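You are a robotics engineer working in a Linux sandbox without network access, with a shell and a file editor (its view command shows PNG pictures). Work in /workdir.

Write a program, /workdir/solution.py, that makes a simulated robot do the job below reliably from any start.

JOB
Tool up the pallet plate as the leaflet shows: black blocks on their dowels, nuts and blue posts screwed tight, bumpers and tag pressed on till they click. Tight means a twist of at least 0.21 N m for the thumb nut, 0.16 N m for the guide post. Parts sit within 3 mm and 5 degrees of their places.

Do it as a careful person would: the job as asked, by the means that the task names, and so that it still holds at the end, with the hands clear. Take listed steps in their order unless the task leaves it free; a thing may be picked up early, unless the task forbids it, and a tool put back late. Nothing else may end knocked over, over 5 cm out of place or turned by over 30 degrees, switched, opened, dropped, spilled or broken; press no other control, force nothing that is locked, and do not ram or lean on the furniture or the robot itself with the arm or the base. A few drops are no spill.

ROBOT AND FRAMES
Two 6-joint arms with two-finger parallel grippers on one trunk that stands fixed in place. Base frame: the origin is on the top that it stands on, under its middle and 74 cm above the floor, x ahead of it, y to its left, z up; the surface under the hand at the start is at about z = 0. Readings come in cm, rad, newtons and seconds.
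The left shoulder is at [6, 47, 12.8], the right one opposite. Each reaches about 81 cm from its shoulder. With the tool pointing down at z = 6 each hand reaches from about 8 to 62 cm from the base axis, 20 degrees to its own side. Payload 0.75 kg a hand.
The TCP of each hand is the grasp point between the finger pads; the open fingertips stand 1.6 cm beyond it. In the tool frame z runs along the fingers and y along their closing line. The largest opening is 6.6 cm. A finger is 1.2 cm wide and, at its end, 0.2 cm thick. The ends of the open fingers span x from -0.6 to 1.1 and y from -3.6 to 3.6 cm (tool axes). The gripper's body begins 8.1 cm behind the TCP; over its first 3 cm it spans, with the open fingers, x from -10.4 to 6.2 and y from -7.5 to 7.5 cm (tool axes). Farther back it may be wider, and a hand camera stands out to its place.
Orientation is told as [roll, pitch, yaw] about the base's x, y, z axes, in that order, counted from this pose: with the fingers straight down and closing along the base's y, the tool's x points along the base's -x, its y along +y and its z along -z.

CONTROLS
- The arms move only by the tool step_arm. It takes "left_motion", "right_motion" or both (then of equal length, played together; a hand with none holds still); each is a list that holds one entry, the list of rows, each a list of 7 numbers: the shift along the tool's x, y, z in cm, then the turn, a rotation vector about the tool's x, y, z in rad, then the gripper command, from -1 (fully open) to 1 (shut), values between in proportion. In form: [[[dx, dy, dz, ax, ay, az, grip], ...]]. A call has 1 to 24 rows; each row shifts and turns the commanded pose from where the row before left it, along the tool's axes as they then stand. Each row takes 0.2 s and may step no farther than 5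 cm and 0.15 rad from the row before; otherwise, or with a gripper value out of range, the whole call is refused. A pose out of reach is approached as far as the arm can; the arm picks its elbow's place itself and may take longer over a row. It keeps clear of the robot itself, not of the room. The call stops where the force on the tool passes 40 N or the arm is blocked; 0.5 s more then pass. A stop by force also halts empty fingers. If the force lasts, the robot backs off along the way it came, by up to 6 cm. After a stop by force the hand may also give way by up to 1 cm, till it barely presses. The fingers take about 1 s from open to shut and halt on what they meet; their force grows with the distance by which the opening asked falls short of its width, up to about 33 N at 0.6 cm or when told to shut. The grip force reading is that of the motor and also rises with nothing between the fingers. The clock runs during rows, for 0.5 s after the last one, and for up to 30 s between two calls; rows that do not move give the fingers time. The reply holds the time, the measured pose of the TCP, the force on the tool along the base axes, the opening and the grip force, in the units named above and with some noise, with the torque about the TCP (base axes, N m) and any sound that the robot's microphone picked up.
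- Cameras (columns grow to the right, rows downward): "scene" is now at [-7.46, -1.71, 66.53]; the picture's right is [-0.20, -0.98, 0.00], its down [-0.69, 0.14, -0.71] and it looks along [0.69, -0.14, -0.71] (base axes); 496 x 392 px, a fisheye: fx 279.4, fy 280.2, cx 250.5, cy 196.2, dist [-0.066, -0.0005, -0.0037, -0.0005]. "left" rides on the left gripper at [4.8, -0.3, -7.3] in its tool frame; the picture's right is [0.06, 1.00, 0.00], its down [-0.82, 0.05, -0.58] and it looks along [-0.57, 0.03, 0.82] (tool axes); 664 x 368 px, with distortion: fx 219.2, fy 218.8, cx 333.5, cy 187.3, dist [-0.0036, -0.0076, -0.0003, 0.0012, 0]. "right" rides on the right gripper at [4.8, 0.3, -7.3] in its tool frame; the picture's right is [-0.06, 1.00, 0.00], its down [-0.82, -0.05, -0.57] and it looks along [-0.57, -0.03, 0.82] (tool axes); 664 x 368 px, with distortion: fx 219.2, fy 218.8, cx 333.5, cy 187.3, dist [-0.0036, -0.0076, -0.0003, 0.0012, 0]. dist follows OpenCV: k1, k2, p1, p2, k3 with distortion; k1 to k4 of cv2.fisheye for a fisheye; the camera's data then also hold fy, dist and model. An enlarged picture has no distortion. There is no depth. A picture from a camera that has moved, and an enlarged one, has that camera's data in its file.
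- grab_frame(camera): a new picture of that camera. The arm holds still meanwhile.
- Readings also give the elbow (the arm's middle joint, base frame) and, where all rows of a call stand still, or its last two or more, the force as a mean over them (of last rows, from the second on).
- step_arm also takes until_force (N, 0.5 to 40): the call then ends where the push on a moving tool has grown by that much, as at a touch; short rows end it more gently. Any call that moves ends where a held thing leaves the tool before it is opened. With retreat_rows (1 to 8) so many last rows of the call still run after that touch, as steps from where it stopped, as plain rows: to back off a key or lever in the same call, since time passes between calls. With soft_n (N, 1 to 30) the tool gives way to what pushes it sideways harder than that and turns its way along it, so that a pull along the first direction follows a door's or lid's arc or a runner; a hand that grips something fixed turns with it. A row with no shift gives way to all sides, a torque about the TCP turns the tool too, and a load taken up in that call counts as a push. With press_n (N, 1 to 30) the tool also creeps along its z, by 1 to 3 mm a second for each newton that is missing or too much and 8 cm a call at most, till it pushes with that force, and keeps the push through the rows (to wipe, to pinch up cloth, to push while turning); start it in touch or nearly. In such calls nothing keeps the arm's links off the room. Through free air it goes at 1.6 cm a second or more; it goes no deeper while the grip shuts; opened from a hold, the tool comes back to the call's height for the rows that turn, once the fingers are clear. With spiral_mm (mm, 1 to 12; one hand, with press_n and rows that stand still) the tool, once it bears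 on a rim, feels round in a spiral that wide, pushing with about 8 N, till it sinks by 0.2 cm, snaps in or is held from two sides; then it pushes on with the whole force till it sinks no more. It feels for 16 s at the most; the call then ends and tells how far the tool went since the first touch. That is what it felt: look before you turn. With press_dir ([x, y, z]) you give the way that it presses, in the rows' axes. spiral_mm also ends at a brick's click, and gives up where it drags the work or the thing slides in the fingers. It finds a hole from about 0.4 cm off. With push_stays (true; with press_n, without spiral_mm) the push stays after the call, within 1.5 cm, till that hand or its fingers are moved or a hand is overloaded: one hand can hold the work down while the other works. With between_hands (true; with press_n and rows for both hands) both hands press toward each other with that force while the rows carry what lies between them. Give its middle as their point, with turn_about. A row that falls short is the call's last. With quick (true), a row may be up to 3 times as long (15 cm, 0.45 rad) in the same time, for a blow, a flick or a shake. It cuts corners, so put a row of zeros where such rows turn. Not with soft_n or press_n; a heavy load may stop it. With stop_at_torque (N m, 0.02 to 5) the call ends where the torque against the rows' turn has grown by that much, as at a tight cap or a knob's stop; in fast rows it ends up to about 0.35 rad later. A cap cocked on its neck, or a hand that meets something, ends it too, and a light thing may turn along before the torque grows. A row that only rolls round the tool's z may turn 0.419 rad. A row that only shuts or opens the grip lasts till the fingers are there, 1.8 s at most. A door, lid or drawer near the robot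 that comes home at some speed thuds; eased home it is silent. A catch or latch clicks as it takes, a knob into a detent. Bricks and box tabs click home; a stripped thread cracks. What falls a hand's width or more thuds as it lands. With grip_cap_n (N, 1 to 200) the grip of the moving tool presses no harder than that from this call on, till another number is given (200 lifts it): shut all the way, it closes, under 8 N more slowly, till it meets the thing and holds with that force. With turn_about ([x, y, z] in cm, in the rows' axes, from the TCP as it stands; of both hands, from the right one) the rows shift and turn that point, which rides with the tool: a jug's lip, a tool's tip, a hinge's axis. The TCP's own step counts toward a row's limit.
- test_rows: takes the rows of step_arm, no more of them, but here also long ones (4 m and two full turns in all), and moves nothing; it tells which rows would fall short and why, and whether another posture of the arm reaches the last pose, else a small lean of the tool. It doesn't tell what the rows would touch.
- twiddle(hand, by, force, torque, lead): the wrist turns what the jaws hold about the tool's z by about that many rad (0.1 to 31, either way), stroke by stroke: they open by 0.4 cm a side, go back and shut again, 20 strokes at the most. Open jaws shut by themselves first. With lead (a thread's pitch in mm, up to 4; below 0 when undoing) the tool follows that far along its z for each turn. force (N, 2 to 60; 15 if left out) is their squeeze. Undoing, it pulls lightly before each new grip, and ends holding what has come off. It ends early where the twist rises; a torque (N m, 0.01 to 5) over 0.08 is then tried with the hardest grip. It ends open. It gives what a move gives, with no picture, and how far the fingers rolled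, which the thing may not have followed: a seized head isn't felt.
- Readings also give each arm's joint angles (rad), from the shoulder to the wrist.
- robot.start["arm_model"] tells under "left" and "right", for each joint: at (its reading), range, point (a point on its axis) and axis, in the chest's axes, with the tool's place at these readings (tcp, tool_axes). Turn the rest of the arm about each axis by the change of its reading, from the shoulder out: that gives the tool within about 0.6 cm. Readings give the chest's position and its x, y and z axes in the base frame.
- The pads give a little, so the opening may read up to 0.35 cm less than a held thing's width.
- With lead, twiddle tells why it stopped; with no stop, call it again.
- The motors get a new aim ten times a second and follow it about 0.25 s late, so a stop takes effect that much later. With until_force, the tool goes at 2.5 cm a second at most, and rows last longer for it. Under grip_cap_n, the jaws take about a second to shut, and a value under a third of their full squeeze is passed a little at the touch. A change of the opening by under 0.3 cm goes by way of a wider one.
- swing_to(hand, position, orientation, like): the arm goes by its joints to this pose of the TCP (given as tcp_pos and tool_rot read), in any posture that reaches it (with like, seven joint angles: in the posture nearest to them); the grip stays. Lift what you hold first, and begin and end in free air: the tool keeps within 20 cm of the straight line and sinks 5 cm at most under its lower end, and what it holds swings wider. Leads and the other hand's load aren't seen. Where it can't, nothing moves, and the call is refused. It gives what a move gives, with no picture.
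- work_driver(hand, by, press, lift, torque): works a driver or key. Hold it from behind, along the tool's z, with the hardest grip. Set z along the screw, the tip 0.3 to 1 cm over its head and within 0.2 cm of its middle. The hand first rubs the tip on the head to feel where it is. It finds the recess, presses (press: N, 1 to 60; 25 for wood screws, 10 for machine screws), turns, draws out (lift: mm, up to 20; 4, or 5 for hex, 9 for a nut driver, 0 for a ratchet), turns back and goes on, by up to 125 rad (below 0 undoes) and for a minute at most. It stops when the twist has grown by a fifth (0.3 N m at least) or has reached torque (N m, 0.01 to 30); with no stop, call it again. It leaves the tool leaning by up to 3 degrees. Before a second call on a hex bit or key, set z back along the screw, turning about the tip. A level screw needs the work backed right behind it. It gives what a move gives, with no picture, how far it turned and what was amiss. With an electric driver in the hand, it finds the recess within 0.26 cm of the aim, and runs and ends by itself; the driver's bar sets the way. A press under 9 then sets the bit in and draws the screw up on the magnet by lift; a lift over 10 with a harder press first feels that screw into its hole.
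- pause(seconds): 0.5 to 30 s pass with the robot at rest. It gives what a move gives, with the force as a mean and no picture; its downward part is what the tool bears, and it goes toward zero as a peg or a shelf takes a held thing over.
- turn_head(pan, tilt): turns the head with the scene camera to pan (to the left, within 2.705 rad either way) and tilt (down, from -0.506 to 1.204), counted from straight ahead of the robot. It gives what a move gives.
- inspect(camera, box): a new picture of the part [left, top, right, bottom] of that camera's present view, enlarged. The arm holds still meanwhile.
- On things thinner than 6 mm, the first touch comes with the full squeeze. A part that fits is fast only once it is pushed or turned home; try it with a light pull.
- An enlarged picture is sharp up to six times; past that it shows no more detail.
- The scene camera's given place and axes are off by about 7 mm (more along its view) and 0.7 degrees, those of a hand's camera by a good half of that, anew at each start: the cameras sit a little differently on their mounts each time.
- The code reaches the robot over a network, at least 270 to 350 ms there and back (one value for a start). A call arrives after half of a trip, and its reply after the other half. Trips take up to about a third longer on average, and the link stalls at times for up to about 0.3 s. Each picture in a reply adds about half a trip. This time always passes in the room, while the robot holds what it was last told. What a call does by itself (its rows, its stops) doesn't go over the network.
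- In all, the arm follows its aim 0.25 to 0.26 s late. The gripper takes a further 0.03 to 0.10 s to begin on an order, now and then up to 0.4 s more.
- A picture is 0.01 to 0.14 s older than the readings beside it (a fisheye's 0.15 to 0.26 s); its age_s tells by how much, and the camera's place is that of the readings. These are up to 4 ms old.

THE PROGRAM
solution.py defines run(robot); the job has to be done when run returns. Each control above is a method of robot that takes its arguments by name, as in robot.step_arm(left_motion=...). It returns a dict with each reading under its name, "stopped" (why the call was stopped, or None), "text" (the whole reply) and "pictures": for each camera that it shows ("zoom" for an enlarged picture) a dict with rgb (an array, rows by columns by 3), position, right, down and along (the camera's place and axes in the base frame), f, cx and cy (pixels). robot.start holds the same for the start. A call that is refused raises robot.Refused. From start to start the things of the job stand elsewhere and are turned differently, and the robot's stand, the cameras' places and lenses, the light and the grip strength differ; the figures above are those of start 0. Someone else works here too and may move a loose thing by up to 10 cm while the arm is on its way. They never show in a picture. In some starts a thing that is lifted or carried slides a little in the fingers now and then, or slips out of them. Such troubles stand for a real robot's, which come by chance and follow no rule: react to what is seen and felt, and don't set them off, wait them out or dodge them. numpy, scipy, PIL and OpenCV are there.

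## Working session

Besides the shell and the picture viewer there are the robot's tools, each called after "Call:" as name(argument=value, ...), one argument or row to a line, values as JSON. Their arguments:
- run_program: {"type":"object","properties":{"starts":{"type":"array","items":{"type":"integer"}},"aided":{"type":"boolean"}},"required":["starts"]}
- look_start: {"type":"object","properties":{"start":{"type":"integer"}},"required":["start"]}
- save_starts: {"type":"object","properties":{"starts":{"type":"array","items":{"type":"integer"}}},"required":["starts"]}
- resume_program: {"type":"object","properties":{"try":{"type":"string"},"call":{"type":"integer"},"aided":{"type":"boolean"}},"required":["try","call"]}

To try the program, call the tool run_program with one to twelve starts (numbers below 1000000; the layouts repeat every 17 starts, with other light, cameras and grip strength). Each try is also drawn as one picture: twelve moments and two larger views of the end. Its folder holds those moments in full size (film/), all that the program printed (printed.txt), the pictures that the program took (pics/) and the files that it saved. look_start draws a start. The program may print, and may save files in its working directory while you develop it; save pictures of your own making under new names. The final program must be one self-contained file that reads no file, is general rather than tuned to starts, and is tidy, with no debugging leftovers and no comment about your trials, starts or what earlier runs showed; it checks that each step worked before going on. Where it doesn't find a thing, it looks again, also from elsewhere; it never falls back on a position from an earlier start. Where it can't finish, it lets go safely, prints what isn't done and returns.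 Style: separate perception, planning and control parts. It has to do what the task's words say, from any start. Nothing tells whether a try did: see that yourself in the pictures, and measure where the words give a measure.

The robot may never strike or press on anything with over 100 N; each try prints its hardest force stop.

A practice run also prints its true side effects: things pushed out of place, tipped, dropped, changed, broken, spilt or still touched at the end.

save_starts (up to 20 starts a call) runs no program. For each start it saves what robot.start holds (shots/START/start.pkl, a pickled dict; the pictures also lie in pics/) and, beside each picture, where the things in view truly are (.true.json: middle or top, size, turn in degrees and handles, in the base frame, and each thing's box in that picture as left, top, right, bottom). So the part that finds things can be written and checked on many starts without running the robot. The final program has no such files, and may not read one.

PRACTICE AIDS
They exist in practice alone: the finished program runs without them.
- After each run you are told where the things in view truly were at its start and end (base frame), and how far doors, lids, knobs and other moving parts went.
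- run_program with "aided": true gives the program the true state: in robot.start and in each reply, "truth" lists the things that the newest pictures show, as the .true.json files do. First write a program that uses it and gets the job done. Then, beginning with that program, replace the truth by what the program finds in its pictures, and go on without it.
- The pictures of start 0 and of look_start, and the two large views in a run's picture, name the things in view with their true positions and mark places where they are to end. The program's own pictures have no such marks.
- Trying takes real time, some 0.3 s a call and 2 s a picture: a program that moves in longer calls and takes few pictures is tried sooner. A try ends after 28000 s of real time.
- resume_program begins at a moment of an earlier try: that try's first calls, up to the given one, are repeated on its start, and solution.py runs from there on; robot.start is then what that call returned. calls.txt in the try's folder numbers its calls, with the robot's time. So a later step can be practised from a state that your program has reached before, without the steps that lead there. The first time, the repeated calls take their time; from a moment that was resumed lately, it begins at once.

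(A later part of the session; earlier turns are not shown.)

```bash
cd /workdir; wc -l dev/src/*.py; ls runs | tail -5
```

```text
    20 dev/src/00_head.py
   259 dev/src/10_geometry.py
   115 dev/src/20_shapes.py
   155 dev/src/25_world.py
   235 dev/src/30_edges.py
    84 dev/src/40_find.py
   132 dev/src/42_survey.py
    58 dev/src/50_kin.py
    62 dev/src/52_calib.py
   295 dev/src/55_plan.py
   230 dev/src/70_arm.py
    46 dev/src/75_calibrate.py
   304 dev/src/80_hand.py
   170 dev/src/90_job.py
  2165 total
018_start32
018_start33
019_start0
019_start1
019_start2
```

```bash
cd /workdir; cat dev/src/00_head.py dev/src/10_geometry.py dev/src/20_shapes.py
```

```text
"""Tools up the pallet plate as its leaflet shows.

Lengths are in cm and angles in rad; a pose is a 4 x 4 matrix. The file has five parts:
geometry, the shapes of the things, perception, planning and control, and the job on top of them.
"""
import itertools
import re
from dataclasses import dataclass, field
from functools import cache, cached_property

import cv2
import numpy as np
from scipy.optimize import least_squares
from scipy.spatial.transform import Rotation

cv2.setNumThreads(1)


class Setback(Exception):
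    """A step did not work out; it may be tried anew."""


# ======================================================================================
# Geometry
# ======================================================================================

TOOL_DOWN = np.diag([-1.0, 1.0, -1.0, 1.0])
COMPASS = np.array([(np.cos(angle), np.sin(angle)) for angle in np.linspace(0, 2 * np.pi, 181) + 0.01])


def pose_of(position=(0, 0, 0), turn=(0, 0, 0)):
    """The pose with this origin and rotation vector."""
    pose = np.eye(4)
    pose[:3, :3] = cv2.Rodrigues(np.asarray(turn, float))[0]
    pose[:3, 3] = position
    return pose


def upright(x, y, z=0.0, yaw=0.0):
    return pose_of((x, y, z), (0, 0, yaw))


def tool_at(x, y, z, yaw):
    """The pose of a tool that points straight down."""
    return upright(x, y, z, yaw) @ TOOL_DOWN


def inverse(pose):
    out = np.eye(4)
    out[:3, :3] = pose[:3, :3].T
    out[:3, 3] = -pose[:3, :3].T @ pose[:3, 3]
    return out


def apply(pose, points):
    return np.asarray(points, float) @ pose[:3, :3].T + pose[:3, 3]


def twist_of(pose):
    """Origin and rotation vector of a pose, as six numbers."""
    axis = np.array([pose[2, 1] - pose[1, 2], pose[0, 2] - pose[2, 0], pose[1, 0] - pose[0, 1]]) / 2
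    sine = np.sqrt(axis @ axis) + 1e-15
    angle = np.arctan2(sine, (np.trace(pose) - 2) / 2)
    turn = axis * angle / sine if angle < 3 else Rotation.from_matrix(pose[:3, :3]).as_rotvec()
    return np.concatenate([pose[:3, 3], turn])


def from_twist(twist):
    return pose_of(twist[:3], twist[3:])


def shifted(pose, shift):
    """The pose moved along the axes of the frame that it is given in."""
    return pose_of(shift) @ pose


def raised(pose, height):
    return shifted(pose, (0, 0, height))


def yaw_of(pose):
    return np.arctan2(pose[1, 0], pose[0, 0])


def tilt_of(pose):
    return np.arccos(np.clip(pose[2, 2], -1, 1))


def wrap(angle, period=2 * np.pi):
    return (angle + period / 2) % period - period / 2


def cross(first, second):
    return first[..., [1, 2, 0]] * second[..., [2, 0, 1]] - first[..., [2, 0, 1]] * second[..., [1, 2, 0]]


def unit(vectors):
    return vectors / np.maximum(np.linalg.norm(vectors, axis=-1, keepdims=True), 1e-9)


def best_of(options):
    """Of pairs of worth and choice, the one that is worth most; or None."""
    return max(options, key=lambda option: option[0], default=None)


class Solid:
    """A convex body: a rectangle (half sides `core`) widened by the radius that `profile` gives
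    for each height. With no core it is a body of revolution. Its contour always shows as an edge;
    `creases` numbers the profile's points whose rings show inside the contour too."""

    def __init__(self, profile, core=(0.0, 0.0), at=(0.0, 0.0), creases=()):
        self.profile = np.array(profile, float)
        self.core = np.array(core, float)
        self.at = np.array(at, float)
        self.creases = creases
        radius, height = self.profile.T
        slopes = unit(np.c_[np.diff(height), -np.diff(radius)])
        self.faces = np.vstack([[0, -1], slopes, [0, 1]])
        self.middle = np.r_[self.at, (height[0] + height[-1]) / 2]
        self.reach = np.hypot(np.hypot(*self.core) + radius.max(), (height[-1] - height[0]) / 2)
        angles = np.arange(16) * np.pi / 8
        ways = np.c_[np.cos(angles), np.sin(angles)]
        planes = [[0, 0, -1, -height[0]], [0, 0, 1, height[-1]]]
        for (r, z), (out, up) in zip(self.profile, slopes):
            offset = out * (np.abs(ways) @ self.core + ways @ self.at + r) + up * z
            planes += np.c_[out * ways, np.full(16, up), offset].tolist()
        self.planes = np.array(planes)

    def ring(self, radius, spacing):
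        """Points around the body at one radius, with their outward directions."""
        count = int(np.clip(np.pi * radius / 2 / spacing, 2, 12))
        points, ways = [], []
        for quarter in range(4):
            angles = (quarter + (np.arange(count) + 0.5) / count) * np.pi / 2
            way = np.c_[np.cos(angles), np.sin(angles)]
            points.append(np.sign(way) * self.core + radius * way)
            ways.append(way)
            out = np.round([np.cos(quarter * np.pi / 2), np.sin(quarter * np.pi / 2)])
            side = np.array([-out[1], out[0]])
            half = np.abs(side) @ self.core
            steps = min(int(2 * half / spacing), 40)
            along = ((np.arange(steps) + 0.5) / max(steps, 1) * 2 - 1) * half
            points.append(out * (self.core + radius) + along[:, None] * side)
            ways.append(np.tile(out, (steps, 1)))
        return np.vstack(points) + self.at, np.vstack(ways)

    @cache
    def rings(self, spacing):
        """The points of all rings, their directions, the normals below and above them, and which are creases."""
        columns = []
        for index, (radius, height) in enumerate(self.profile):
            flat, ways = self.ring(radius, spacing)
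            ones = np.ones(len(flat))
            normals = [np.c_[out * ways, up * ones] for out, up in self.faces[index:index + 2]]
            columns.append((np.c_[flat, height * ones], np.c_[-ways[:, 1], ways[:, 0], 0 * ones],
                            *normals, ones * (index in self.creases) > 0))
        return [np.concatenate(column) for column in zip(*columns)]

    def outline(self, eye, spacing):
        """Points on the edges that an eye sees, with the edges' directions."""
        spacing = 1.15 ** round(np.log(spacing) / np.log(1.15))
        ring, tangent, below, above, crease = self.rings(spacing)
        below, above = (np.sum((eye - ring) * normal, axis=1) > 0 for normal in (below, above))
        seen = np.where(crease, below | above, below ^ above)
        points, tangents = [ring[seen]], [tangent[seen]]
        corners = np.sign(COMPASS) * self.core + self.at
        for low, high, (out, up) in zip(self.profile, self.profile[1:], self.faces[1:]):
            if steps := min(int(np.hypot(*(high - low)) / spacing), 30):
                facing = out * (np.sum((eye[:2] - corners) * COMPASS, axis=1) - low[0]) + up * (eye[2] - low[1])
                for k in np.flatnonzero(facing[1:] * facing[:-1] < 0):
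                    start, end = (np.append(corners[k] + r * COMPASS[k], z) for r, z in (low, high))
                    points.append(start + ((np.arange(steps) + 0.5) / steps)[:, None] * (end - start))
                    tangents.append(np.tile(unit(end - start), (steps, 1)))
        return np.concatenate(points), np.concatenate(tangents)

    def hides(self, eye, points, margin):
        """Which points lie behind the body, grown by the margin."""
        hidden = np.zeros(len(points), bool)
        rays = points - eye
        share = np.clip(rays @ (self.middle - eye) / np.sum(rays * rays, axis=1), 0, 1)
        near = np.linalg.norm(eye + share[:, None] * rays - self.middle, axis=1) < self.reach + margin + 0.1
        if near.any():
            room = self.planes[:, 3] + margin - self.planes[:, :3] @ eye
            rate = rays[near] @ self.planes[:, :3].T
            limit = room / np.where(np.abs(rate) < 1e-9, 1e-9, rate)
            enter = np.where(rate < 0, limit, 0).max(axis=1)
            leave = np.where(rate >= 0, limit, 1).min(axis=1)
            hidden[near] = enter < np.minimum(leave, 1)
        return hidden

    def distance(self, points):
        """About how far points lie outside the body."""
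        flat = np.maximum(np.abs(points[:, :2] - self.at) - self.core, 0)
        side = np.linalg.norm(flat, axis=1) - self.profile[:, 0].max()
        end = np.abs(points[:, 2] - self.middle[2]) - (self.profile[-1, 1] - self.middle[2])
        return np.hypot(np.maximum(side, 0), np.maximum(end, 0)) + np.minimum(np.maximum(side, end), 0)

    def corners(self):
        rings = [np.c_[flat, np.full(len(flat), z)]
                 for r, z in self.profile for flat in [self.ring(r, max(r / 3, self.core.max() / 2))[0]]]
        return np.vstack(rings)


class Shape:
    """Convex solids, and flat marks on top of them such as the rims of holes."""

    def __init__(self, solids, marks=()):
        self.solids = list(solids)
        self.marks = list(marks)
        self.hull = np.vstack([solid.corners() for solid in self.solids or self.marks])
        self.height = self.hull[:, 2].max()
        self.radius = np.linalg.norm(self.hull[:, :2], axis=1).max()
        self.middle = (self.hull.min(axis=0) + self.hull.max(axis=0)) / 2

    @cached_property
    def cloud(self):
        """Points all over the surface."""
        spacing = max(0.7, self.radius / 10, self.height / 14)
        axes = [np.linspace(low, high, int((high - low) / spacing) + 2)
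                for low, high in zip(self.hull.min(axis=0), self.hull.max(axis=0))]
        grid = np.stack(np.meshgrid(*axes), axis=-1).reshape(-1, 3)
        depth = self.distance(grid)
        points = np.vstack([self.hull, grid[(depth < 0.05) & (depth > -spacing / 2)]])
        return points[np.unique(np.round(points / spacing / 0.7), axis=0, return_index=True)[1]]

    def outline(self, eye, focal, pixels):
        """Visible edge points about so many pixels apart, their directions, and their owners."""
        points, tangents, owners = [], [], []
        for index, piece in enumerate(self.solids + self.marks):
            spacing = pixels * np.linalg.norm(eye - piece.middle) / focal
            if index >= len(self.solids) and eye[2] < piece.middle[2]:
                continue
            piece_points, piece_tangents = piece.outline(eye, spacing)
            points.append(piece_points)
            tangents.append(piece_tangents)
            owners.append(np.full(len(piece_points), index))
        points, tangents, owners = np.vstack(points), np.vstack(tangents), np.concatenate(owners)
        seen = np.ones(len(points), bool)
        for index, solid in enumerate(self.solids):
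            seen[owners != index] &= ~solid.hides(eye, points[owners != index], -0.02)
        return points[seen], tangents[seen], owners[seen]

    def hides(self, eye, points, margin):
        return np.any([solid.hides(eye, points, margin) for solid in self.solids], axis=0)

    def distance(self, points):
        return np.min([solid.distance(points) for solid in self.solids], axis=0)


class Group:
    """Shapes that stand fixed to one another, each with its pose."""

    def __init__(self, members):
        self.members = members

    def outline(self, eye, focal, pixels):
        points, tangents, owners = [], [], []
        for index, (shape, pose) in enumerate(self.members):
            own_points, own_tangents, _ = shape.outline(apply(inverse(pose), eye), focal, pixels)
            own_points = apply(pose, own_points)
            seen = ~hidden(eye, own_points, self.members[:index] + self.members[index + 1:])
            points.append(own_points[seen])
            tangents.append(own_tangents[seen] @ pose[:3, :3].T)
            owners.append(np.full(seen.sum(), index))
        return np.vstack(points), np.vstack(tangents), np.concatenate(owners)


def hidden(eye, points, shapes, margin=0.03):
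    """Which points lie behind any of these shapes, each given with its pose."""
    covered = np.zeros(len(points), bool)
    for shape, pose in shapes:
        back = inverse(pose)
        covered |= shape.hides(apply(back, eye), apply(back, points), margin)
    return covered


def mark(x, y, z, radius, core=(0, 0)):
    """A flat outline on a top face."""
    return Solid([(radius, z - 1e-3), (radius, z)], core, (x, y))


# ======================================================================================
# The things of the job. A part's origin is the middle of its foot; the plate's is the middle of
# its top face, with its label toward -x.
# ======================================================================================

def box(length, width, height, rounding, **more):
    return Solid([(rounding, 0), (rounding, height)], (length / 2 - rounding, width / 2 - rounding), **more)


def capped(radius, height, bevel_width, bevel_height):
    profile = [(radius, 0), (radius, height - bevel_height), (radius - bevel_width, height)]
    return Shape([Solid(profile, creases=[1, 2])])


def peg(x, y, radius, height, tip, taper):
    return Solid([(radius, 0), (radius, height - taper), (tip, height)], at=(x, y))


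def stud(x, y, height):
    return Solid([(0.4, 0), (0.4, height - 0.08), (0.32, height)], at=(x, y), creases=[2])


def nest_bar(length, dowel_hole, pin_hole):
    holes = [mark(0, 0, 2.2, 0.46), mark(dowel_hole, 0, 2.2, 0.33), mark(-pin_hole, 0, 2.2, 0.43)]
    return Shape([box(length, 4.4, 2.2, 0.5, creases=[1])], holes)


PLATE_TOP, HOLDER_TOP = 1.2, 0.8
CORNERS = [(x, y) for y in (17.51, -17.51) for x in (8.45, -8.45)]
TAG_PEG = (-7.945, 0.26)
LONG_STUD, SHORT_STUD = (0, 12.27), (0, 4.8)
POST_STUDS = [(3.32, -3.56), (-3.32, -3.56)]
LOW_BLOCKS = [(7.636, -10.595), (-7.636, -10.595)]
TALL_BLOCK = (0, -12.6)

PLATE = Shape(
    [peg(x, y, 0.4, 1.18, 0.28, 0.34) for x, y in CORNERS]
    + [peg(*TAG_PEG, 0.4, 0.69, 0.28, 0.29), stud(*LONG_STUD, 3.46), stud(*SHORT_STUD, 3.46)]
    + [peg(5.05, 12.27, 0.305, 1.39, 0.2, 0.25), peg(-4.02, 4.8, 0.305, 1.39, 0.2, 0.25)]
    + [stud(x, y, 1.35) for x, y in POST_STUDS]
    + [peg(x, y + side * 1.305, 0.305, 1.02, 0.2, 0.24) for x, y in LOW_BLOCKS for side in (1, -1)]
    + [peg(side * 1.91, TALL_BLOCK[1], 0.305, 1.02, 0.2, 0.24) for side in (1, -1)],
    [mark(0, 17.35, 0.05, 0.51), mark(0, -17.35, 0.05, 0.51), mark(-8.965, 10.035, 0.01, 0.02, (0.695, 3.515))])

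# The leaflet's sheet in the frame of its stand, and the frames that are printed on it.
SHEET = pose_of((0, 0, 0.7), (0, -np.pi / 3, 0)) @ pose_of((14.85, 0, 0))
LEAFLET_PANELS = [(-1.25, 0, (4.3, 20.1)), (3.1, 0, (8.65, 10.05)), (-10.3, -9.9, (3.4, 6.4))]

SHAPES = {
    "tag": capped(1.5, 1.2, 0.15, 0.15),
    "bumper": capped(1.0, 2.0, 0.3, 0.38),
    "long bar": nest_bar(14.8, 5.05, 5.55),
    "short bar": nest_bar(11.6, 4.02, 4.4),
    "nut": Shape([Solid([(1.38, 0.55), (1.38, 1.34), (1.26, 1.5)], creases=[2])], [mark(0, 0, 1.5, 0.49)]),
    "pin": Shape([Solid([(0.28, 0), (0.4, 0.13), (0.4, 1.57)]),
                  Solid([(0.75, 1.57), (0.75, 2.56), (0.67, 2.64)], creases=[2]),
                  Solid([(0.4, 2.64), (0.4, 3.88), (0.18, 4.4)], creases=[2])]),
    "low block": Shape([box(4.8, 2.4, 3.6, 0.3)], [mark(side * 1.31, 0, 3.6, 0.33) for side in (1, -1)]),
    "tall block": Shape([Solid([(0.4, 0), (0.4, 8.68), (0.2, 9.35), (-0.2, 9.6)], (3.2, 1.4))],
                        [mark(side * 1.91, 0, 9.6, 0.66) for side in (1, -1)]),
    "post": capped(1.5, 13.7, 0.2, 0.2),
    "post holder": Shape([box(4.4, 12, HOLDER_TOP, 0.2)]),
    "pin holder": Shape([box(3.6, 9, 2.4, 0.2)]),
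    "plate": Shape([box(20, 38, PLATE_TOP, 0.3)] + [
        Solid(piece.profile + (0, PLATE_TOP), at=piece.at) for piece in PLATE.solids]),
    "leaflet": Shape([Solid([(0.05, -0.3), (0.05, 0)], (14.8, 20.95))],
                     [mark(x, y, 0, 0.02, core) for x, y, core in LEAFLET_PANELS]),
    "leaflet stand": Shape([box(19.6, 42, 0.7, 0.1, at=(9.6, 0))]),
    "stock": Shape([box(9, 13.5, 12, 0.2)]),
    "back wall": Shape([box(2, 60, 50, 0.1, at=(0, y)) for y in (-30, 30)]),
    "fence": Shape([box(90, 2, 50, 0.1)]),
    "arm foot": Shape([Solid([(10.6, 0), (10.6, 0.8)]), Solid([(7.3, 0), (7.3, 8)]), Solid([(5.5, 0), (5.5, 17)]),
                       box(12, 10, 8, 1, at=(-12, 0))]),
    "trunk": Shape([Solid([(5.4, 0), (5.4, 5)]), box(7.8, 7.8, 12, 1)]
                   + [Solid([(3.3, z), (3.3, z + 8)], at=(3 - 0.36 * z, 0)) for z in (12, 20, 28, 36)]),
}

# The bench's corners, and what is fixed on and around it, counted from the bolted plate.
BENCH = np.array([(-36, -60), (44, 60)])
FURNITURE = {"plate": (0, 0), "post holder": (7.95, -29), "pin holder": (9.45, 31), "stock": (36.4, 47.6),
             "back wall": (44, 0), "fence": (0, 67)}


OPEN = 6.6


class Fingers:
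    """The two fingers at an opening, in the tool's frame."""

    FRONT, REAR, BACK = (0.87, 0.02, 1.6), (-0.12, 0.02, 1.6), (0.87, 0.2, 1.6)
    BACK_UP, REAR_UP = (1.415, 1.25, -1.0), (-0.825, 0.15, -1.0)
    WEDGE = [FRONT, REAR, BACK, (-0.13, 0.19, 1.6), (2.1, 2.4, -3.5), (-2.4, 0.4, -5.8), (-2.4, 2.6, -5.8),
             (2.0, 0.3, -5.8), (2.1, 2.6, -5.8)]
    KNUCKLE = [(x, y, z) for x, z in ((2.1, -3.6), (2.85, -4.6), (2.6, -5.8), (2.2, -7.1), (-2.2, -6.0))
               for y in (0.5, 2.7)]

    def __init__(self, opening):
        self.opening = opening

    def sides(self, points):
        return [(np.array(points) + (0, self.opening / 2, 0)) * (1, side, 1) for side in (1, -1)]

    def outline(self, eye, focal, pixels):
        """The edges of the tips that stand out against the background for the hand's camera."""
        points, tangents = [], []
        for line in ((self.FRONT, self.REAR), (self.BACK, self.BACK_UP), (self.REAR, self.REAR_UP)):
            for start, end in self.sides(line):
                points.append(start + np.linspace(0.08, 0.92, 25)[:, None] * (end - start))
                tangents.append(np.tile(unit(end - start), (25, 1)))
        return np.vstack(points), np.vstack(tangents), np.zeros(150, int)

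    def pieces(self):
        return self.sides(self.WEDGE) + self.sides(self.KNUCKLE)
```

```bash
cd /workdir; cat dev/src/25_world.py dev/src/55_plan.py
```

```text
@dataclass(frozen=True)
class Handling:
    """How a kind of part is held and fastened."""
    holds: tuple            # heights of the TCP above the part's foot, the best first
    aside: float            # of the part's axis along the tool's x, where the pads have their middle
    period: float           # the turn after which the part fits again; 0 if it is round
    entry: float            # height above its seat at which it meets its peg or hole
    rest: float = 0.0       # height above its seat down to which it slides freely
    fastening: str = "set"  # or "click" or "screw"
    tight: float = 0.0      # the twist that the job asks for, in N m


HANDLING = {
    "tag": Handling((1.87,), 0.3, 0, 0.69, 0.25, "click"),
    "bumper": Handling((2.05,), 0.3, 0, 1.18, 0.55, "click"),
    "long bar": Handling((2.1,), 0.2, 2 * np.pi, 3.46),
    "short bar": Handling((2.1,), 0.2, 2 * np.pi, 3.46),
    "nut": Handling((1.95,), 0.05, 0, 1.26, 0.75, "screw", 0.21),
    "pin": Handling((3.2,), 0.3, 0, 1.57),
    "low block": Handling((3.0,), 0.2, np.pi, 1.02),
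    "tall block": Handling((8.6,), 0.0, np.pi, 1.02),
    "post": Handling((8.6, 12.0), 0.05, 0, 1.35, 0.85, "screw", 0.16),
}

STEEL, BLOCKS = ("nut", "pin"), ("low block", "tall block")
SLABS, WALLS = ("plate", "post holder"), ("trunk", "fence", "back wall")

# The leaflet's steps in their order: each part's seat in the plate's frame.
STEPS = (
    [("tag", upright(*TAG_PEG))]
    + [("bumper", upright(*corner)) for corner in CORNERS]
    + [("long bar", upright(*LONG_STUD)), ("short bar", upright(*SHORT_STUD, yaw=np.pi))]
    + [("nut", upright(*LONG_STUD, 2.2)), ("nut", upright(*SHORT_STUD, 2.2))]
    + [("pin", upright(-5.55, LONG_STUD[1], 0.63)), ("pin", upright(4.4, SHORT_STUD[1], 0.63))]
    + [("low block", upright(*place, yaw=np.pi / 2)) for place in LOW_BLOCKS]
    + [("tall block", upright(*TALL_BLOCK))]
    + [("post", upright(*place)) for place in POST_STUDS])


@dataclass(eq=False)
class Thing:
    kind: str
    pose: np.ndarray
    mounted: bool = False
    failed_grips: list = field(default_factory=list)

    @property
    def shape(self):
        return SHAPES[self.kind]

    @property
    def handling(self):
        return HANDLING[self.kind]

    @property
    def place(self):
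        return self.pose[:3, 3]

    def apart(self, other):
        return np.linalg.norm(self.place[:2] - other.place[:2])


def placed(things):
    return [(thing.shape, thing.pose) for thing in things]


class World:
    """What is known of the bench: the plate's pose, the parts, and the things to stay clear of."""

    def __init__(self):
        self.plate = None
        self.parts = []
        self.fixtures = []
        self.lost = []

    def furnish(self, plate, shoulders):
        self.plate = plate
        self.fixtures = [Thing(kind, plate @ upright(*place, -PLATE_TOP)) for kind, place in FURNITURE.items()]
        self.fixtures += [Thing("arm foot", upright(*shoulder[:2])) for shoulder in shoulders]
        self.fixtures.append(Thing("trunk", np.eye(4)))

    def fixture(self, kind):
        return next(thing for thing in self.fixtures if thing.kind == kind)

    def on_bench(self, points):
        local = apply(inverse(self.plate), points)[..., :2]
        return np.all((local > BENCH[0] + 1.5) & (local < BENCH[1] - 1.5), axis=-1)

    def level(self, place):
        """The height of what a part would stand on there."""
        for thing in map(self.fixture, SLABS):
            slab = thing.shape.solids[0]
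            if slab.distance(apply(inverse(thing.pose), [(*place[:2], 0.4)]))[0] < 0:
                return slab.profile[-1, 1]
        return 0.0

    def loose(self, kind):
        return [part for part in self.parts if part.kind == kind and not part.mounted]

    def shortfall(self, kind):
        return sum(wanted == kind for wanted, _ in STEPS) - sum(part.kind == kind for part in self.parts)

    def missing(self):
        return [kind for kind in HANDLING if self.shortfall(kind) > 0]

    def note(self, found):
        """Takes in the parts found in one picture. A part that is new though none of its kind is
        missing has been moved there from nearby."""
        found, unmatched = list(found), [part for part in self.parts if not part.mounted]
        pairs = [(new, old) for new in found for old in unmatched if new.kind == old.kind]
        for new, old in sorted(pairs, key=lambda pair: pair[0].apart(pair[1])):
            if new in found and old in unmatched and new.apart(old) < (2.5 if self.shortfall(new.kind) > 0 else 12):
                old.pose = new.pose
                found.remove(new)
                unmatched.remove(old)
        self.parts += found

    def lose(self, part):
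        """Strikes a part off, and keeps in mind where it was last."""
        self.parts.remove(part)
        self.lost.append(part)

    def others(self, part=None, within=25):
        """Shapes and poses of the parts that may hide some of this one."""
        return placed(other for other in self.parts if other is not part and (part is None or other.apart(part) < within))

    def assembly(self):
        """The plate with all that is mounted on it, in the plate's frame."""
        return Group([(PLATE, np.eye(4))]
                     + [(part.shape, inverse(self.plate) @ part.pose) for part in self.parts if part.mounted])

    def targets(self, shape, seat):
        """The pegs, or else the holes, that a part meets at its seat: as one shape, and its pose."""
        def met(pieces, pose):
            tops = [(*piece.at, piece.profile[-1, 1]) for piece in pieces]
            spots = apply(inverse(seat) @ pose, tops)
            return [piece for piece, spot in zip(pieces, spots)
                    if spot[2] > 0.3 and shape.distance(np.array([[*spot[:2], 0.7]]))[0] < 0]

        for part in self.parts:
            if part.mounted and part.shape.marks and not met(PLATE.solids, self.plate):
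                if holes := met(part.shape.marks, part.pose):
                    return Shape([], holes), part.pose
        return Shape(met(PLATE.solids, self.plate)), self.plate

    def spots(self, step):
        """A grid of places on the bench in front of the robot."""
        grid = np.moveaxis(np.mgrid[0:64:step, -64:65:step, 0:1], 0, -1).reshape(-1, 3).astype(float)
        return grid[self.on_bench(grid)]


def cloud_of(things):
    return np.vstack([apply(thing.pose, thing.shape.cloud) for thing in things])


# ======================================================================================
# Planning: grips and ways that keep clear of everything
# ======================================================================================

# Boxes in the tool's frame, as (x, y, z) from and to. A finger's y counts from its pad.
FINGER_BOXES = np.array([[(-0.4, 0, 0.6), (1.1, 0.6, 1.6)], [(-0.7, 0, -0.5), (1.3, 1.05, 0.6)],
                         [(-1.2, 0, -2.0), (1.7, 1.7, -0.5)], [(-1.7, 0, -3.5), (2.1, 2.4, -2.0)],
                         [(-2.5, 0, -8.1), (2.9, 2.7, -3.5)]])
BODY_BOXES = np.array([[(-3.6, -7.5, -14), (3.6, 7.5, -8.1)], [(-10.4, -3.2, -16), (0, 3.2, -8.1)],
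                       [(3, -1.8, -14), (6.6, 1.8, -5.8)], [(-4.5, -4.5, -28), (4.5, 4.5, -8.1)]])
BODY_BOUND = np.array([[(-10.4, -7.5, -16), (6.6, 7.5, -8.1)]])


def grip_for(opening):
    return float(np.clip(1 - 2 * opening / OPEN, -1, 1))


def gripper_boxes(opening):
    left = FINGER_BOXES + (0, opening / 2, 0)
    return np.concatenate([left, np.sort(left * (1, -1, 1), axis=1), BODY_BOXES])


def gap(points, pose, boxes):
    """How near the points come to boxes that have this pose; below zero where they enter one."""
    local = apply(inverse(pose), points)
    local = local[np.all((local > boxes[:, 0].min(axis=0) - 4) & (local < boxes[:, 1].max(axis=0) + 4), axis=1)]
    outside = np.maximum(boxes[:, 0] - local[:, None], local[:, None] - boxes[:, 1])
    distances = np.linalg.norm(np.maximum(outside, 0), axis=2) + np.minimum(outside.max(axis=2), 0)
    return distances.min(initial=4.0)


def grip_of(handling, hold, yaw, lean=0.0, along=0.0):
    """The tool's pose in the frame of a part that it holds, turned and leaning about its closing line."""
    about_pads = pose_of((-handling.aside, 0, 0.8)) @ pose_of(turn=(0, lean, 0)) @ pose_of((0, 0, -0.8))
    return upright(along, 0, hold + 0.25 * abs(lean), yaw) @ TOOL_DOWN @ about_pads


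def breadth(shape, grip):
    """A part's width between the fingers."""
    return np.ptp(shape.hull @ grip[:3, 1])


def opening_for(shape, grip):
    """The opening of the fingers as they come down round a part."""
    return min(breadth(shape, grip) + 2.0, OPEN)


def leaning(tool, pivot, out, lean):
    """The tool's pose, tipped about a point so that its fingers point more along a level direction."""
    return pose_of(pivot, (out[1] * lean, -out[0] * lean, 0)) @ shifted(tool, -pivot)


def turns(period, count=24):
    """The turns about its axis that leave a part as good as it was."""
    return np.arange(0, 2 * np.pi - 1e-6, period or 2 * np.pi / count)


def outlook(tool, points):
    """About what share of these points the hand's camera sees past the fingers, the near ones counting most."""
    x, y, _ = apply(inverse(tool), points).T
    weights = 1 / (1 + (x * x + y * y) / 100)
    return weights @ ((x < 6.5) & (x > 0.5 - 0.35 * np.abs(y)) & (np.abs(y) < 16)) / weights.sum()


class Planner:
    """Plans for one arm among the things of the world, but for the part that it handles."""

    MARGIN = 2.0
    TIGHTEST = 0.2
    ELBOW_ROOM = 8.0

    def __init__(self, calibration, world, part=None):
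        self.calibration, self.chain, self.world, self.part = calibration, calibration.chain, world, part
        things = [thing for thing in world.parts + world.fixtures if thing is not part]
        self.walls = cloud_of(thing for thing in things if thing.kind in WALLS)
        self.obstacles = cloud_of(thing for thing in things if thing.kind not in WALLS)
        self.everything = np.vstack([self.walls, self.obstacles])

    def outward(self, place):
        return unit(place[:2] - self.chain.shoulder[:2])

    def posture(self, tool):
        """The joint angles, elbow up, off the fence and well inside their ranges, that reach a pose; or None."""
        chain = self.chain
        x, y = self.outward(tool[:3, 3])
        bearing = np.arctan2(y, x)
        roll = wrap(yaw_of(tool @ TOOL_DOWN) - bearing)
        joints = self.calibration.joints(tool, np.array([bearing, 0.3, 1.5, 0, 1.3, -roll]) * chain.handedness)
        if joints is None or np.any(joints < chain.range[:, 0] + 0.1) or np.any(joints > chain.range[:, 1] - 0.1):
            return None
        elbow = apply(inverse(self.world.fixture("fence").pose) @ self.calibration.foot, chain.frames(joints)[1][2])
        return joints if joints[2] > chain.STRAIGHTEST and elbow[1] < -self.ELBOW_ROOM else None

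    def within_reach(self, tool):
        """The pose, with the hand leaning as far as it takes to reach it; or None."""
        place = tool[:3, 3]
        way = np.sign(np.linalg.norm(place[:2] - self.chain.shoulder[:2]) - 35)
        for lean in np.arange(0, 0.8, 0.04):
            pose = leaning(tool, place, self.outward(place), way * lean)
            if self.posture(pose) is not None:
                return pose
        return None

    def foot_gap(self, tool, opening):
        """How far the fingers keep from the space about the arm's foot that the robot keeps them out of."""
        boxes = gripper_boxes(opening)[:2 * len(FINGER_BOXES)]
        corners = np.vstack([boxes[:, pick, range(3)] for pick in itertools.product((0, 1), repeat=3)])
        corners = apply(inverse(self.calibration.foot) @ tool, corners)
        return np.maximum(np.linalg.norm(corners[:, :2] - self.chain.shoulder[:2], axis=1) - 10.9, corners[:, 2] - 8).min()

    def room(self, tool, opening, rise=0.0):
        """The gripper's least clearance at a pose and on its way up from there; a little more
        where the whole outline of its body is clear too."""
        near = self.everything[np.linalg.norm(self.everything[:, :2] - tool[:2, 3], axis=1) < 24]
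        boxes = gripper_boxes(opening)
        least = min(gap(near, raised(tool, height), boxes) for height in np.arange(0, rise + 0.1, 2.0))
        return min(least, 2.0) + 0.15 * np.clip(gap(near, tool, BODY_BOUND), -2, 1) * (least > 0.5)

    def free_height(self, tool, opening, load=None):
        """How far a tool has to be raised to pass safely with its load, a shape and its pose."""
        near = self.obstacles[np.linalg.norm(self.obstacles[:, :2] - tool[:2, 3], axis=1) < 26]
        boxes = gripper_boxes(opening)
        for height in range(30):
            pose = raised(tool, height)
            clear = (apply(pose, (0, 0, 1.6))[2] > 1.5 and gap(near, pose, boxes) > self.MARGIN
                     and self.foot_gap(pose, opening) > 1)
            if clear and load is not None:
                shape, grasp = load
                bounds = np.array([[shape.hull.min(axis=0), shape.hull.max(axis=0)]])
                clear = (gap(near, pose @ grasp, bounds) > self.MARGIN - 0.5
                         and apply(pose @ grasp, shape.hull)[:, 2].min() > 1.5)
            if clear:
                break
        return height

    def lifted_way(self, postures, opening, load):
        """Tool poses from posture to posture, lifted over what lies between."""
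        poses = []
        for start, goal in zip(postures, postures[1:]):
            first, last = (self.calibration.tool(joints)[:3, 3] for joints in (start, goal))
            count = int(max(np.linalg.norm((last - first)[:2]) / 1.8, np.abs(goal - start).max() / 0.12)) + 2
            for joints, level in zip(np.linspace(start, goal, count), np.linspace(first[2], last[2], count)):
                pose = self.calibration.tool(joints)
                poses.append(raised(pose, level - pose[2, 3]))
        levels = np.array([pose[2, 3] + self.free_height(pose, opening, load) for pose in poses])
        apart = np.abs(np.arange(len(poses)) - np.arange(len(poses))[:, None])
        levels = np.max(levels - 1.2 * np.maximum(apart - 1, 0), axis=1)
        poses = [raised(pose, level - pose[2, 3]) for pose, level in zip(poses, levels)]
        return [pose if (near := self.within_reach(pose)) is None else near for pose in poses]

    def way(self, start, goal, opening, load=None):
        """The way between two postures. Where the direct one grazes a wall or has to climb high,
        the wrist rolls first, or last, or out in the open."""
        ends, boxes = [self.calibration.tool(joints) for joints in (start, goal)], gripper_boxes(opening)
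        wanted = min(self.MARGIN, *(gap(self.walls, end, boxes) for end in ends)) - 0.3
        out_in_the_open = self.posture(self.facing(upright(24, self.chain.shoulder[1] / 2, 14)))
        routes = []
        for stops in ([], [(goal, start)], [(start, goal)], [(out_in_the_open, start), (out_in_the_open, goal)]):
            postures = [start, *(np.append(arm[:5], wrist[5]) for arm, wrist in stops), goal]
            poses = self.lifted_way(postures, opening, load)
            lack = max(wanted - min(gap(self.walls, pose, boxes) for pose in poses), 0)
            climb = max(max(pose[2, 3] for pose in poses) - max(20, *(end[2, 3] for end in ends)), 0)
            routes.append((-30 * lack - climb - 0.1 * len(poses), poses))
            if lack + climb < 1e-3:
                break
        return best_of(routes)[1] + ends[1:]

    def lookout(self, place, yaw, height):
        """A pose, turned about as wanted, from which the hand's camera looks down on a place."""
        options = []
        choices = itertools.product(wrap(turns(0, 12)), np.linspace(-0.75, 0.75, 11))
        for cost, turn, lean in sorted((abs(turn) + 3 * abs(lean), turn, lean) for turn, lean in choices):
            if options and -cost < best_of(options)[0]:
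                break
            tool = leaning(tool_at(*place[:2], height, yaw + turn) @ pose_of((2.5, 0, 0)), place, self.outward(place), lean)
            climb = self.free_height(tool, OPEN)
            tool = raised(tool, climb)
            if climb < 12 and gap(self.walls, tool, gripper_boxes(OPEN)) > self.MARGIN and self.posture(tool) is not None:
                options.append((-cost - 0.15 * climb, tool))
        if not options:
            raise Setback("there is no place to look from")
        return best_of(options)[1]

    def grips(self, pose, awkward=False):
        """The ways to take the part where it has this pose, each with its worth. An awkward grip
        leans, is off the middle or spans the part's length; it is good for moving the part only."""
        shape, handling, options = self.part.shape, self.part.handling, []
        yaws, leans, shifts = turns(min(handling.period, np.pi)), [0], [0]
        if awkward:
            yaws, leans = turns(min(handling.period, np.pi / 2), 12), [0, -0.3, 0.3, -0.55, 0.55]
            shifts = [0, -2.5, 2.5] if shape.radius > 5 else [0]
        for (rank, hold), yaw, lean, along in itertools.product(enumerate(handling.holds), yaws, leans, shifts):
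            grip = grip_of(handling, hold, yaw, lean, along)
            tool, opening = pose @ grip, opening_for(shape, grip)
            foot_gap = self.foot_gap(tool, opening) + (1.4 if awkward else -0.4)
            posture = self.posture(tool) if min(foot_gap, OPEN - 1 - breadth(shape, grip)) > self.TIGHTEST else None
            if posture is None or self.posture(raised(tool, 3.5)) is None:
                continue
            room = min(self.room(tool, opening, 6), foot_gap * (0.7 if awkward else 2))
            failures = sum(np.linalg.norm(twist_of(inverse(failed) @ tool) * (0.3, 0.3, 0.3, 1, 1, 1)) < 0.9
                           for failed in self.part.failed_grips)
            if room > self.TIGHTEST:
                strain = 0.1 * abs(posture[5]) + 0.3 * rank + 0.8 * abs(lean) + 0.1 * abs(along)
                options.append((room - strain - failures, grip))
        return options

    def any_grip(self, pose):
        """The best grip for moving the part, with its worth; or None."""
        if self.within_reach(self.facing(pose)) is None:
            return None
        best = best_of(self.grips(pose))
        return best if best and best[0] > 1 else best_of(self.grips(pose) + self.grips(pose, awkward=True))

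    def seating(self, grip, seat, period, screwed=False):
        """The best of the part's poses that a seat allows when it is so held, with its worth; or None."""
        handling, options = self.part.handling, []
        sights = apply(self.world.plate, [piece.middle for piece in PLATE.solids + PLATE.marks])
        for turn in turns(period):
            pose = seat @ upright(0, 0, 0, turn)
            tool = pose @ grip
            posture = self.posture(raised(tool, handling.entry + 2.3))
            room = self.room(tool, breadth(self.part.shape, grip) + 1, 6) if posture is not None or screwed else 0
            if screwed and room < self.TIGHTEST:
                return None
            if posture is not None and room > -self.TIGHTEST:
                roll = posture[5] * self.chain.handedness[5]
                strain = 0.1 * abs(roll) + 0.5 * max(roll - 0.5, 0) * screwed
                options.append((room - strain + 1.5 * outlook(tool, sights), pose))
        return best_of(options)

    def mounting(self, grip, seat):
        handling = self.part.handling
        return self.seating(grip, seat, handling.period, handling.fastening == "screw")

    def direct_grip(self, pose, seat):
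        """The best grip on the part at this pose with which it can be mounted too, with its worth; or None."""
        if any(self.posture(self.facing(place)) is None for place in (seat, pose)):
            return None
        mountings, options = {}, []
        for worth, grip in self.grips(pose):
            key = (round(grip[2, 3], 1), round(yaw_of(grip), 1) if self.part.handling.period else 0)
            if key not in mountings:
                mountings[key] = self.mounting(grip, seat)
            if mountings[key]:
                options.append((min(worth, mountings[key][0]) + 0.3 * (worth + mountings[key][0]), grip))
        return best_of(options)

    def facing(self, pose):
        """A tool just over a pose, with its wrist in the middle of its range."""
        x, y = self.outward(pose[:3, 3])
        return tool_at(*pose[:2, 3], pose[2, 3] + 3, np.arctan2(y, x))

    def free_spots(self, near):
        """Poses on the bench or the plate where the part may be set down, the nearest to a place first."""
        radius, spots = self.part.shape.radius, []
        for spot in self.world.spots(2):
            on_plate = np.all(np.abs(apply(inverse(self.world.plate), spot)[:2]) < np.array([9, 18]) - radius)
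            level = PLATE_TOP * on_plate
            above = self.everything[self.everything[:, 2] > level + 0.3]
            clearance = np.linalg.norm(above[:, :2] - spot[:2], axis=1).min() - radius
            if clearance > 2.5 and abs(spot[1]) < 45:
                spots.append((np.linalg.norm(spot[:2] - near) - 3 * min(clearance, 5), upright(*spot[:2], level)))
        return [spot for _, spot in sorted(spots, key=lambda entry: entry[0])]


def paced(poses, pace):
    """Poses along a way, one to a row: at most `pace` cm apart, and gentler at both ends."""
    steps = [twist_of(inverse(first) @ second) for first, second in zip(poses, poses[1:])]
    marks = np.cumsum([0] + [max(np.linalg.norm(step[:3]) / pace, np.linalg.norm(step[3:]) / 0.125, 1e-6)
                             for step in steps])
    rows = int(marks[-1] + 0.9) + 2
    speeds = np.minimum(np.minimum(np.arange(rows) + 1, rows - np.arange(rows)) / 3, 1)
    reached = np.interp(np.cumsum(speeds) / speeds.sum() * marks[-1], marks, np.arange(len(marks)))
    legs = np.minimum(reached.astype(int), len(steps) - 1)
    return [poses[leg] @ from_twist(steps[leg] * (where - leg)) for leg, where in zip(legs, reached)]


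class Search:
    """Where a peg or hole may lie, counted from where it was seen, after the places tried in vain."""

    STEP = 0.025
    GRID = np.moveaxis(np.mgrid[-18:19, -18:19], 0, -1) * STEP
    CATCH = 0.095

    def __init__(self):
        squares = np.sum(self.GRID ** 2, axis=2)
        self.odds = np.exp(-0.5 * squares / 0.06 ** 2) + 0.05 * np.exp(-0.5 * squares / 0.15 ** 2)

    def missed(self, place):
        self.odds *= 1 - 0.85 * np.exp(-(np.linalg.norm(self.GRID - place, axis=2) / self.CATCH) ** 4)

    def best(self):
        return self.GRID.reshape(-1, 2)[cv2.GaussianBlur(self.odds, (0, 0), 0.06 / self.STEP).argmax()]
```

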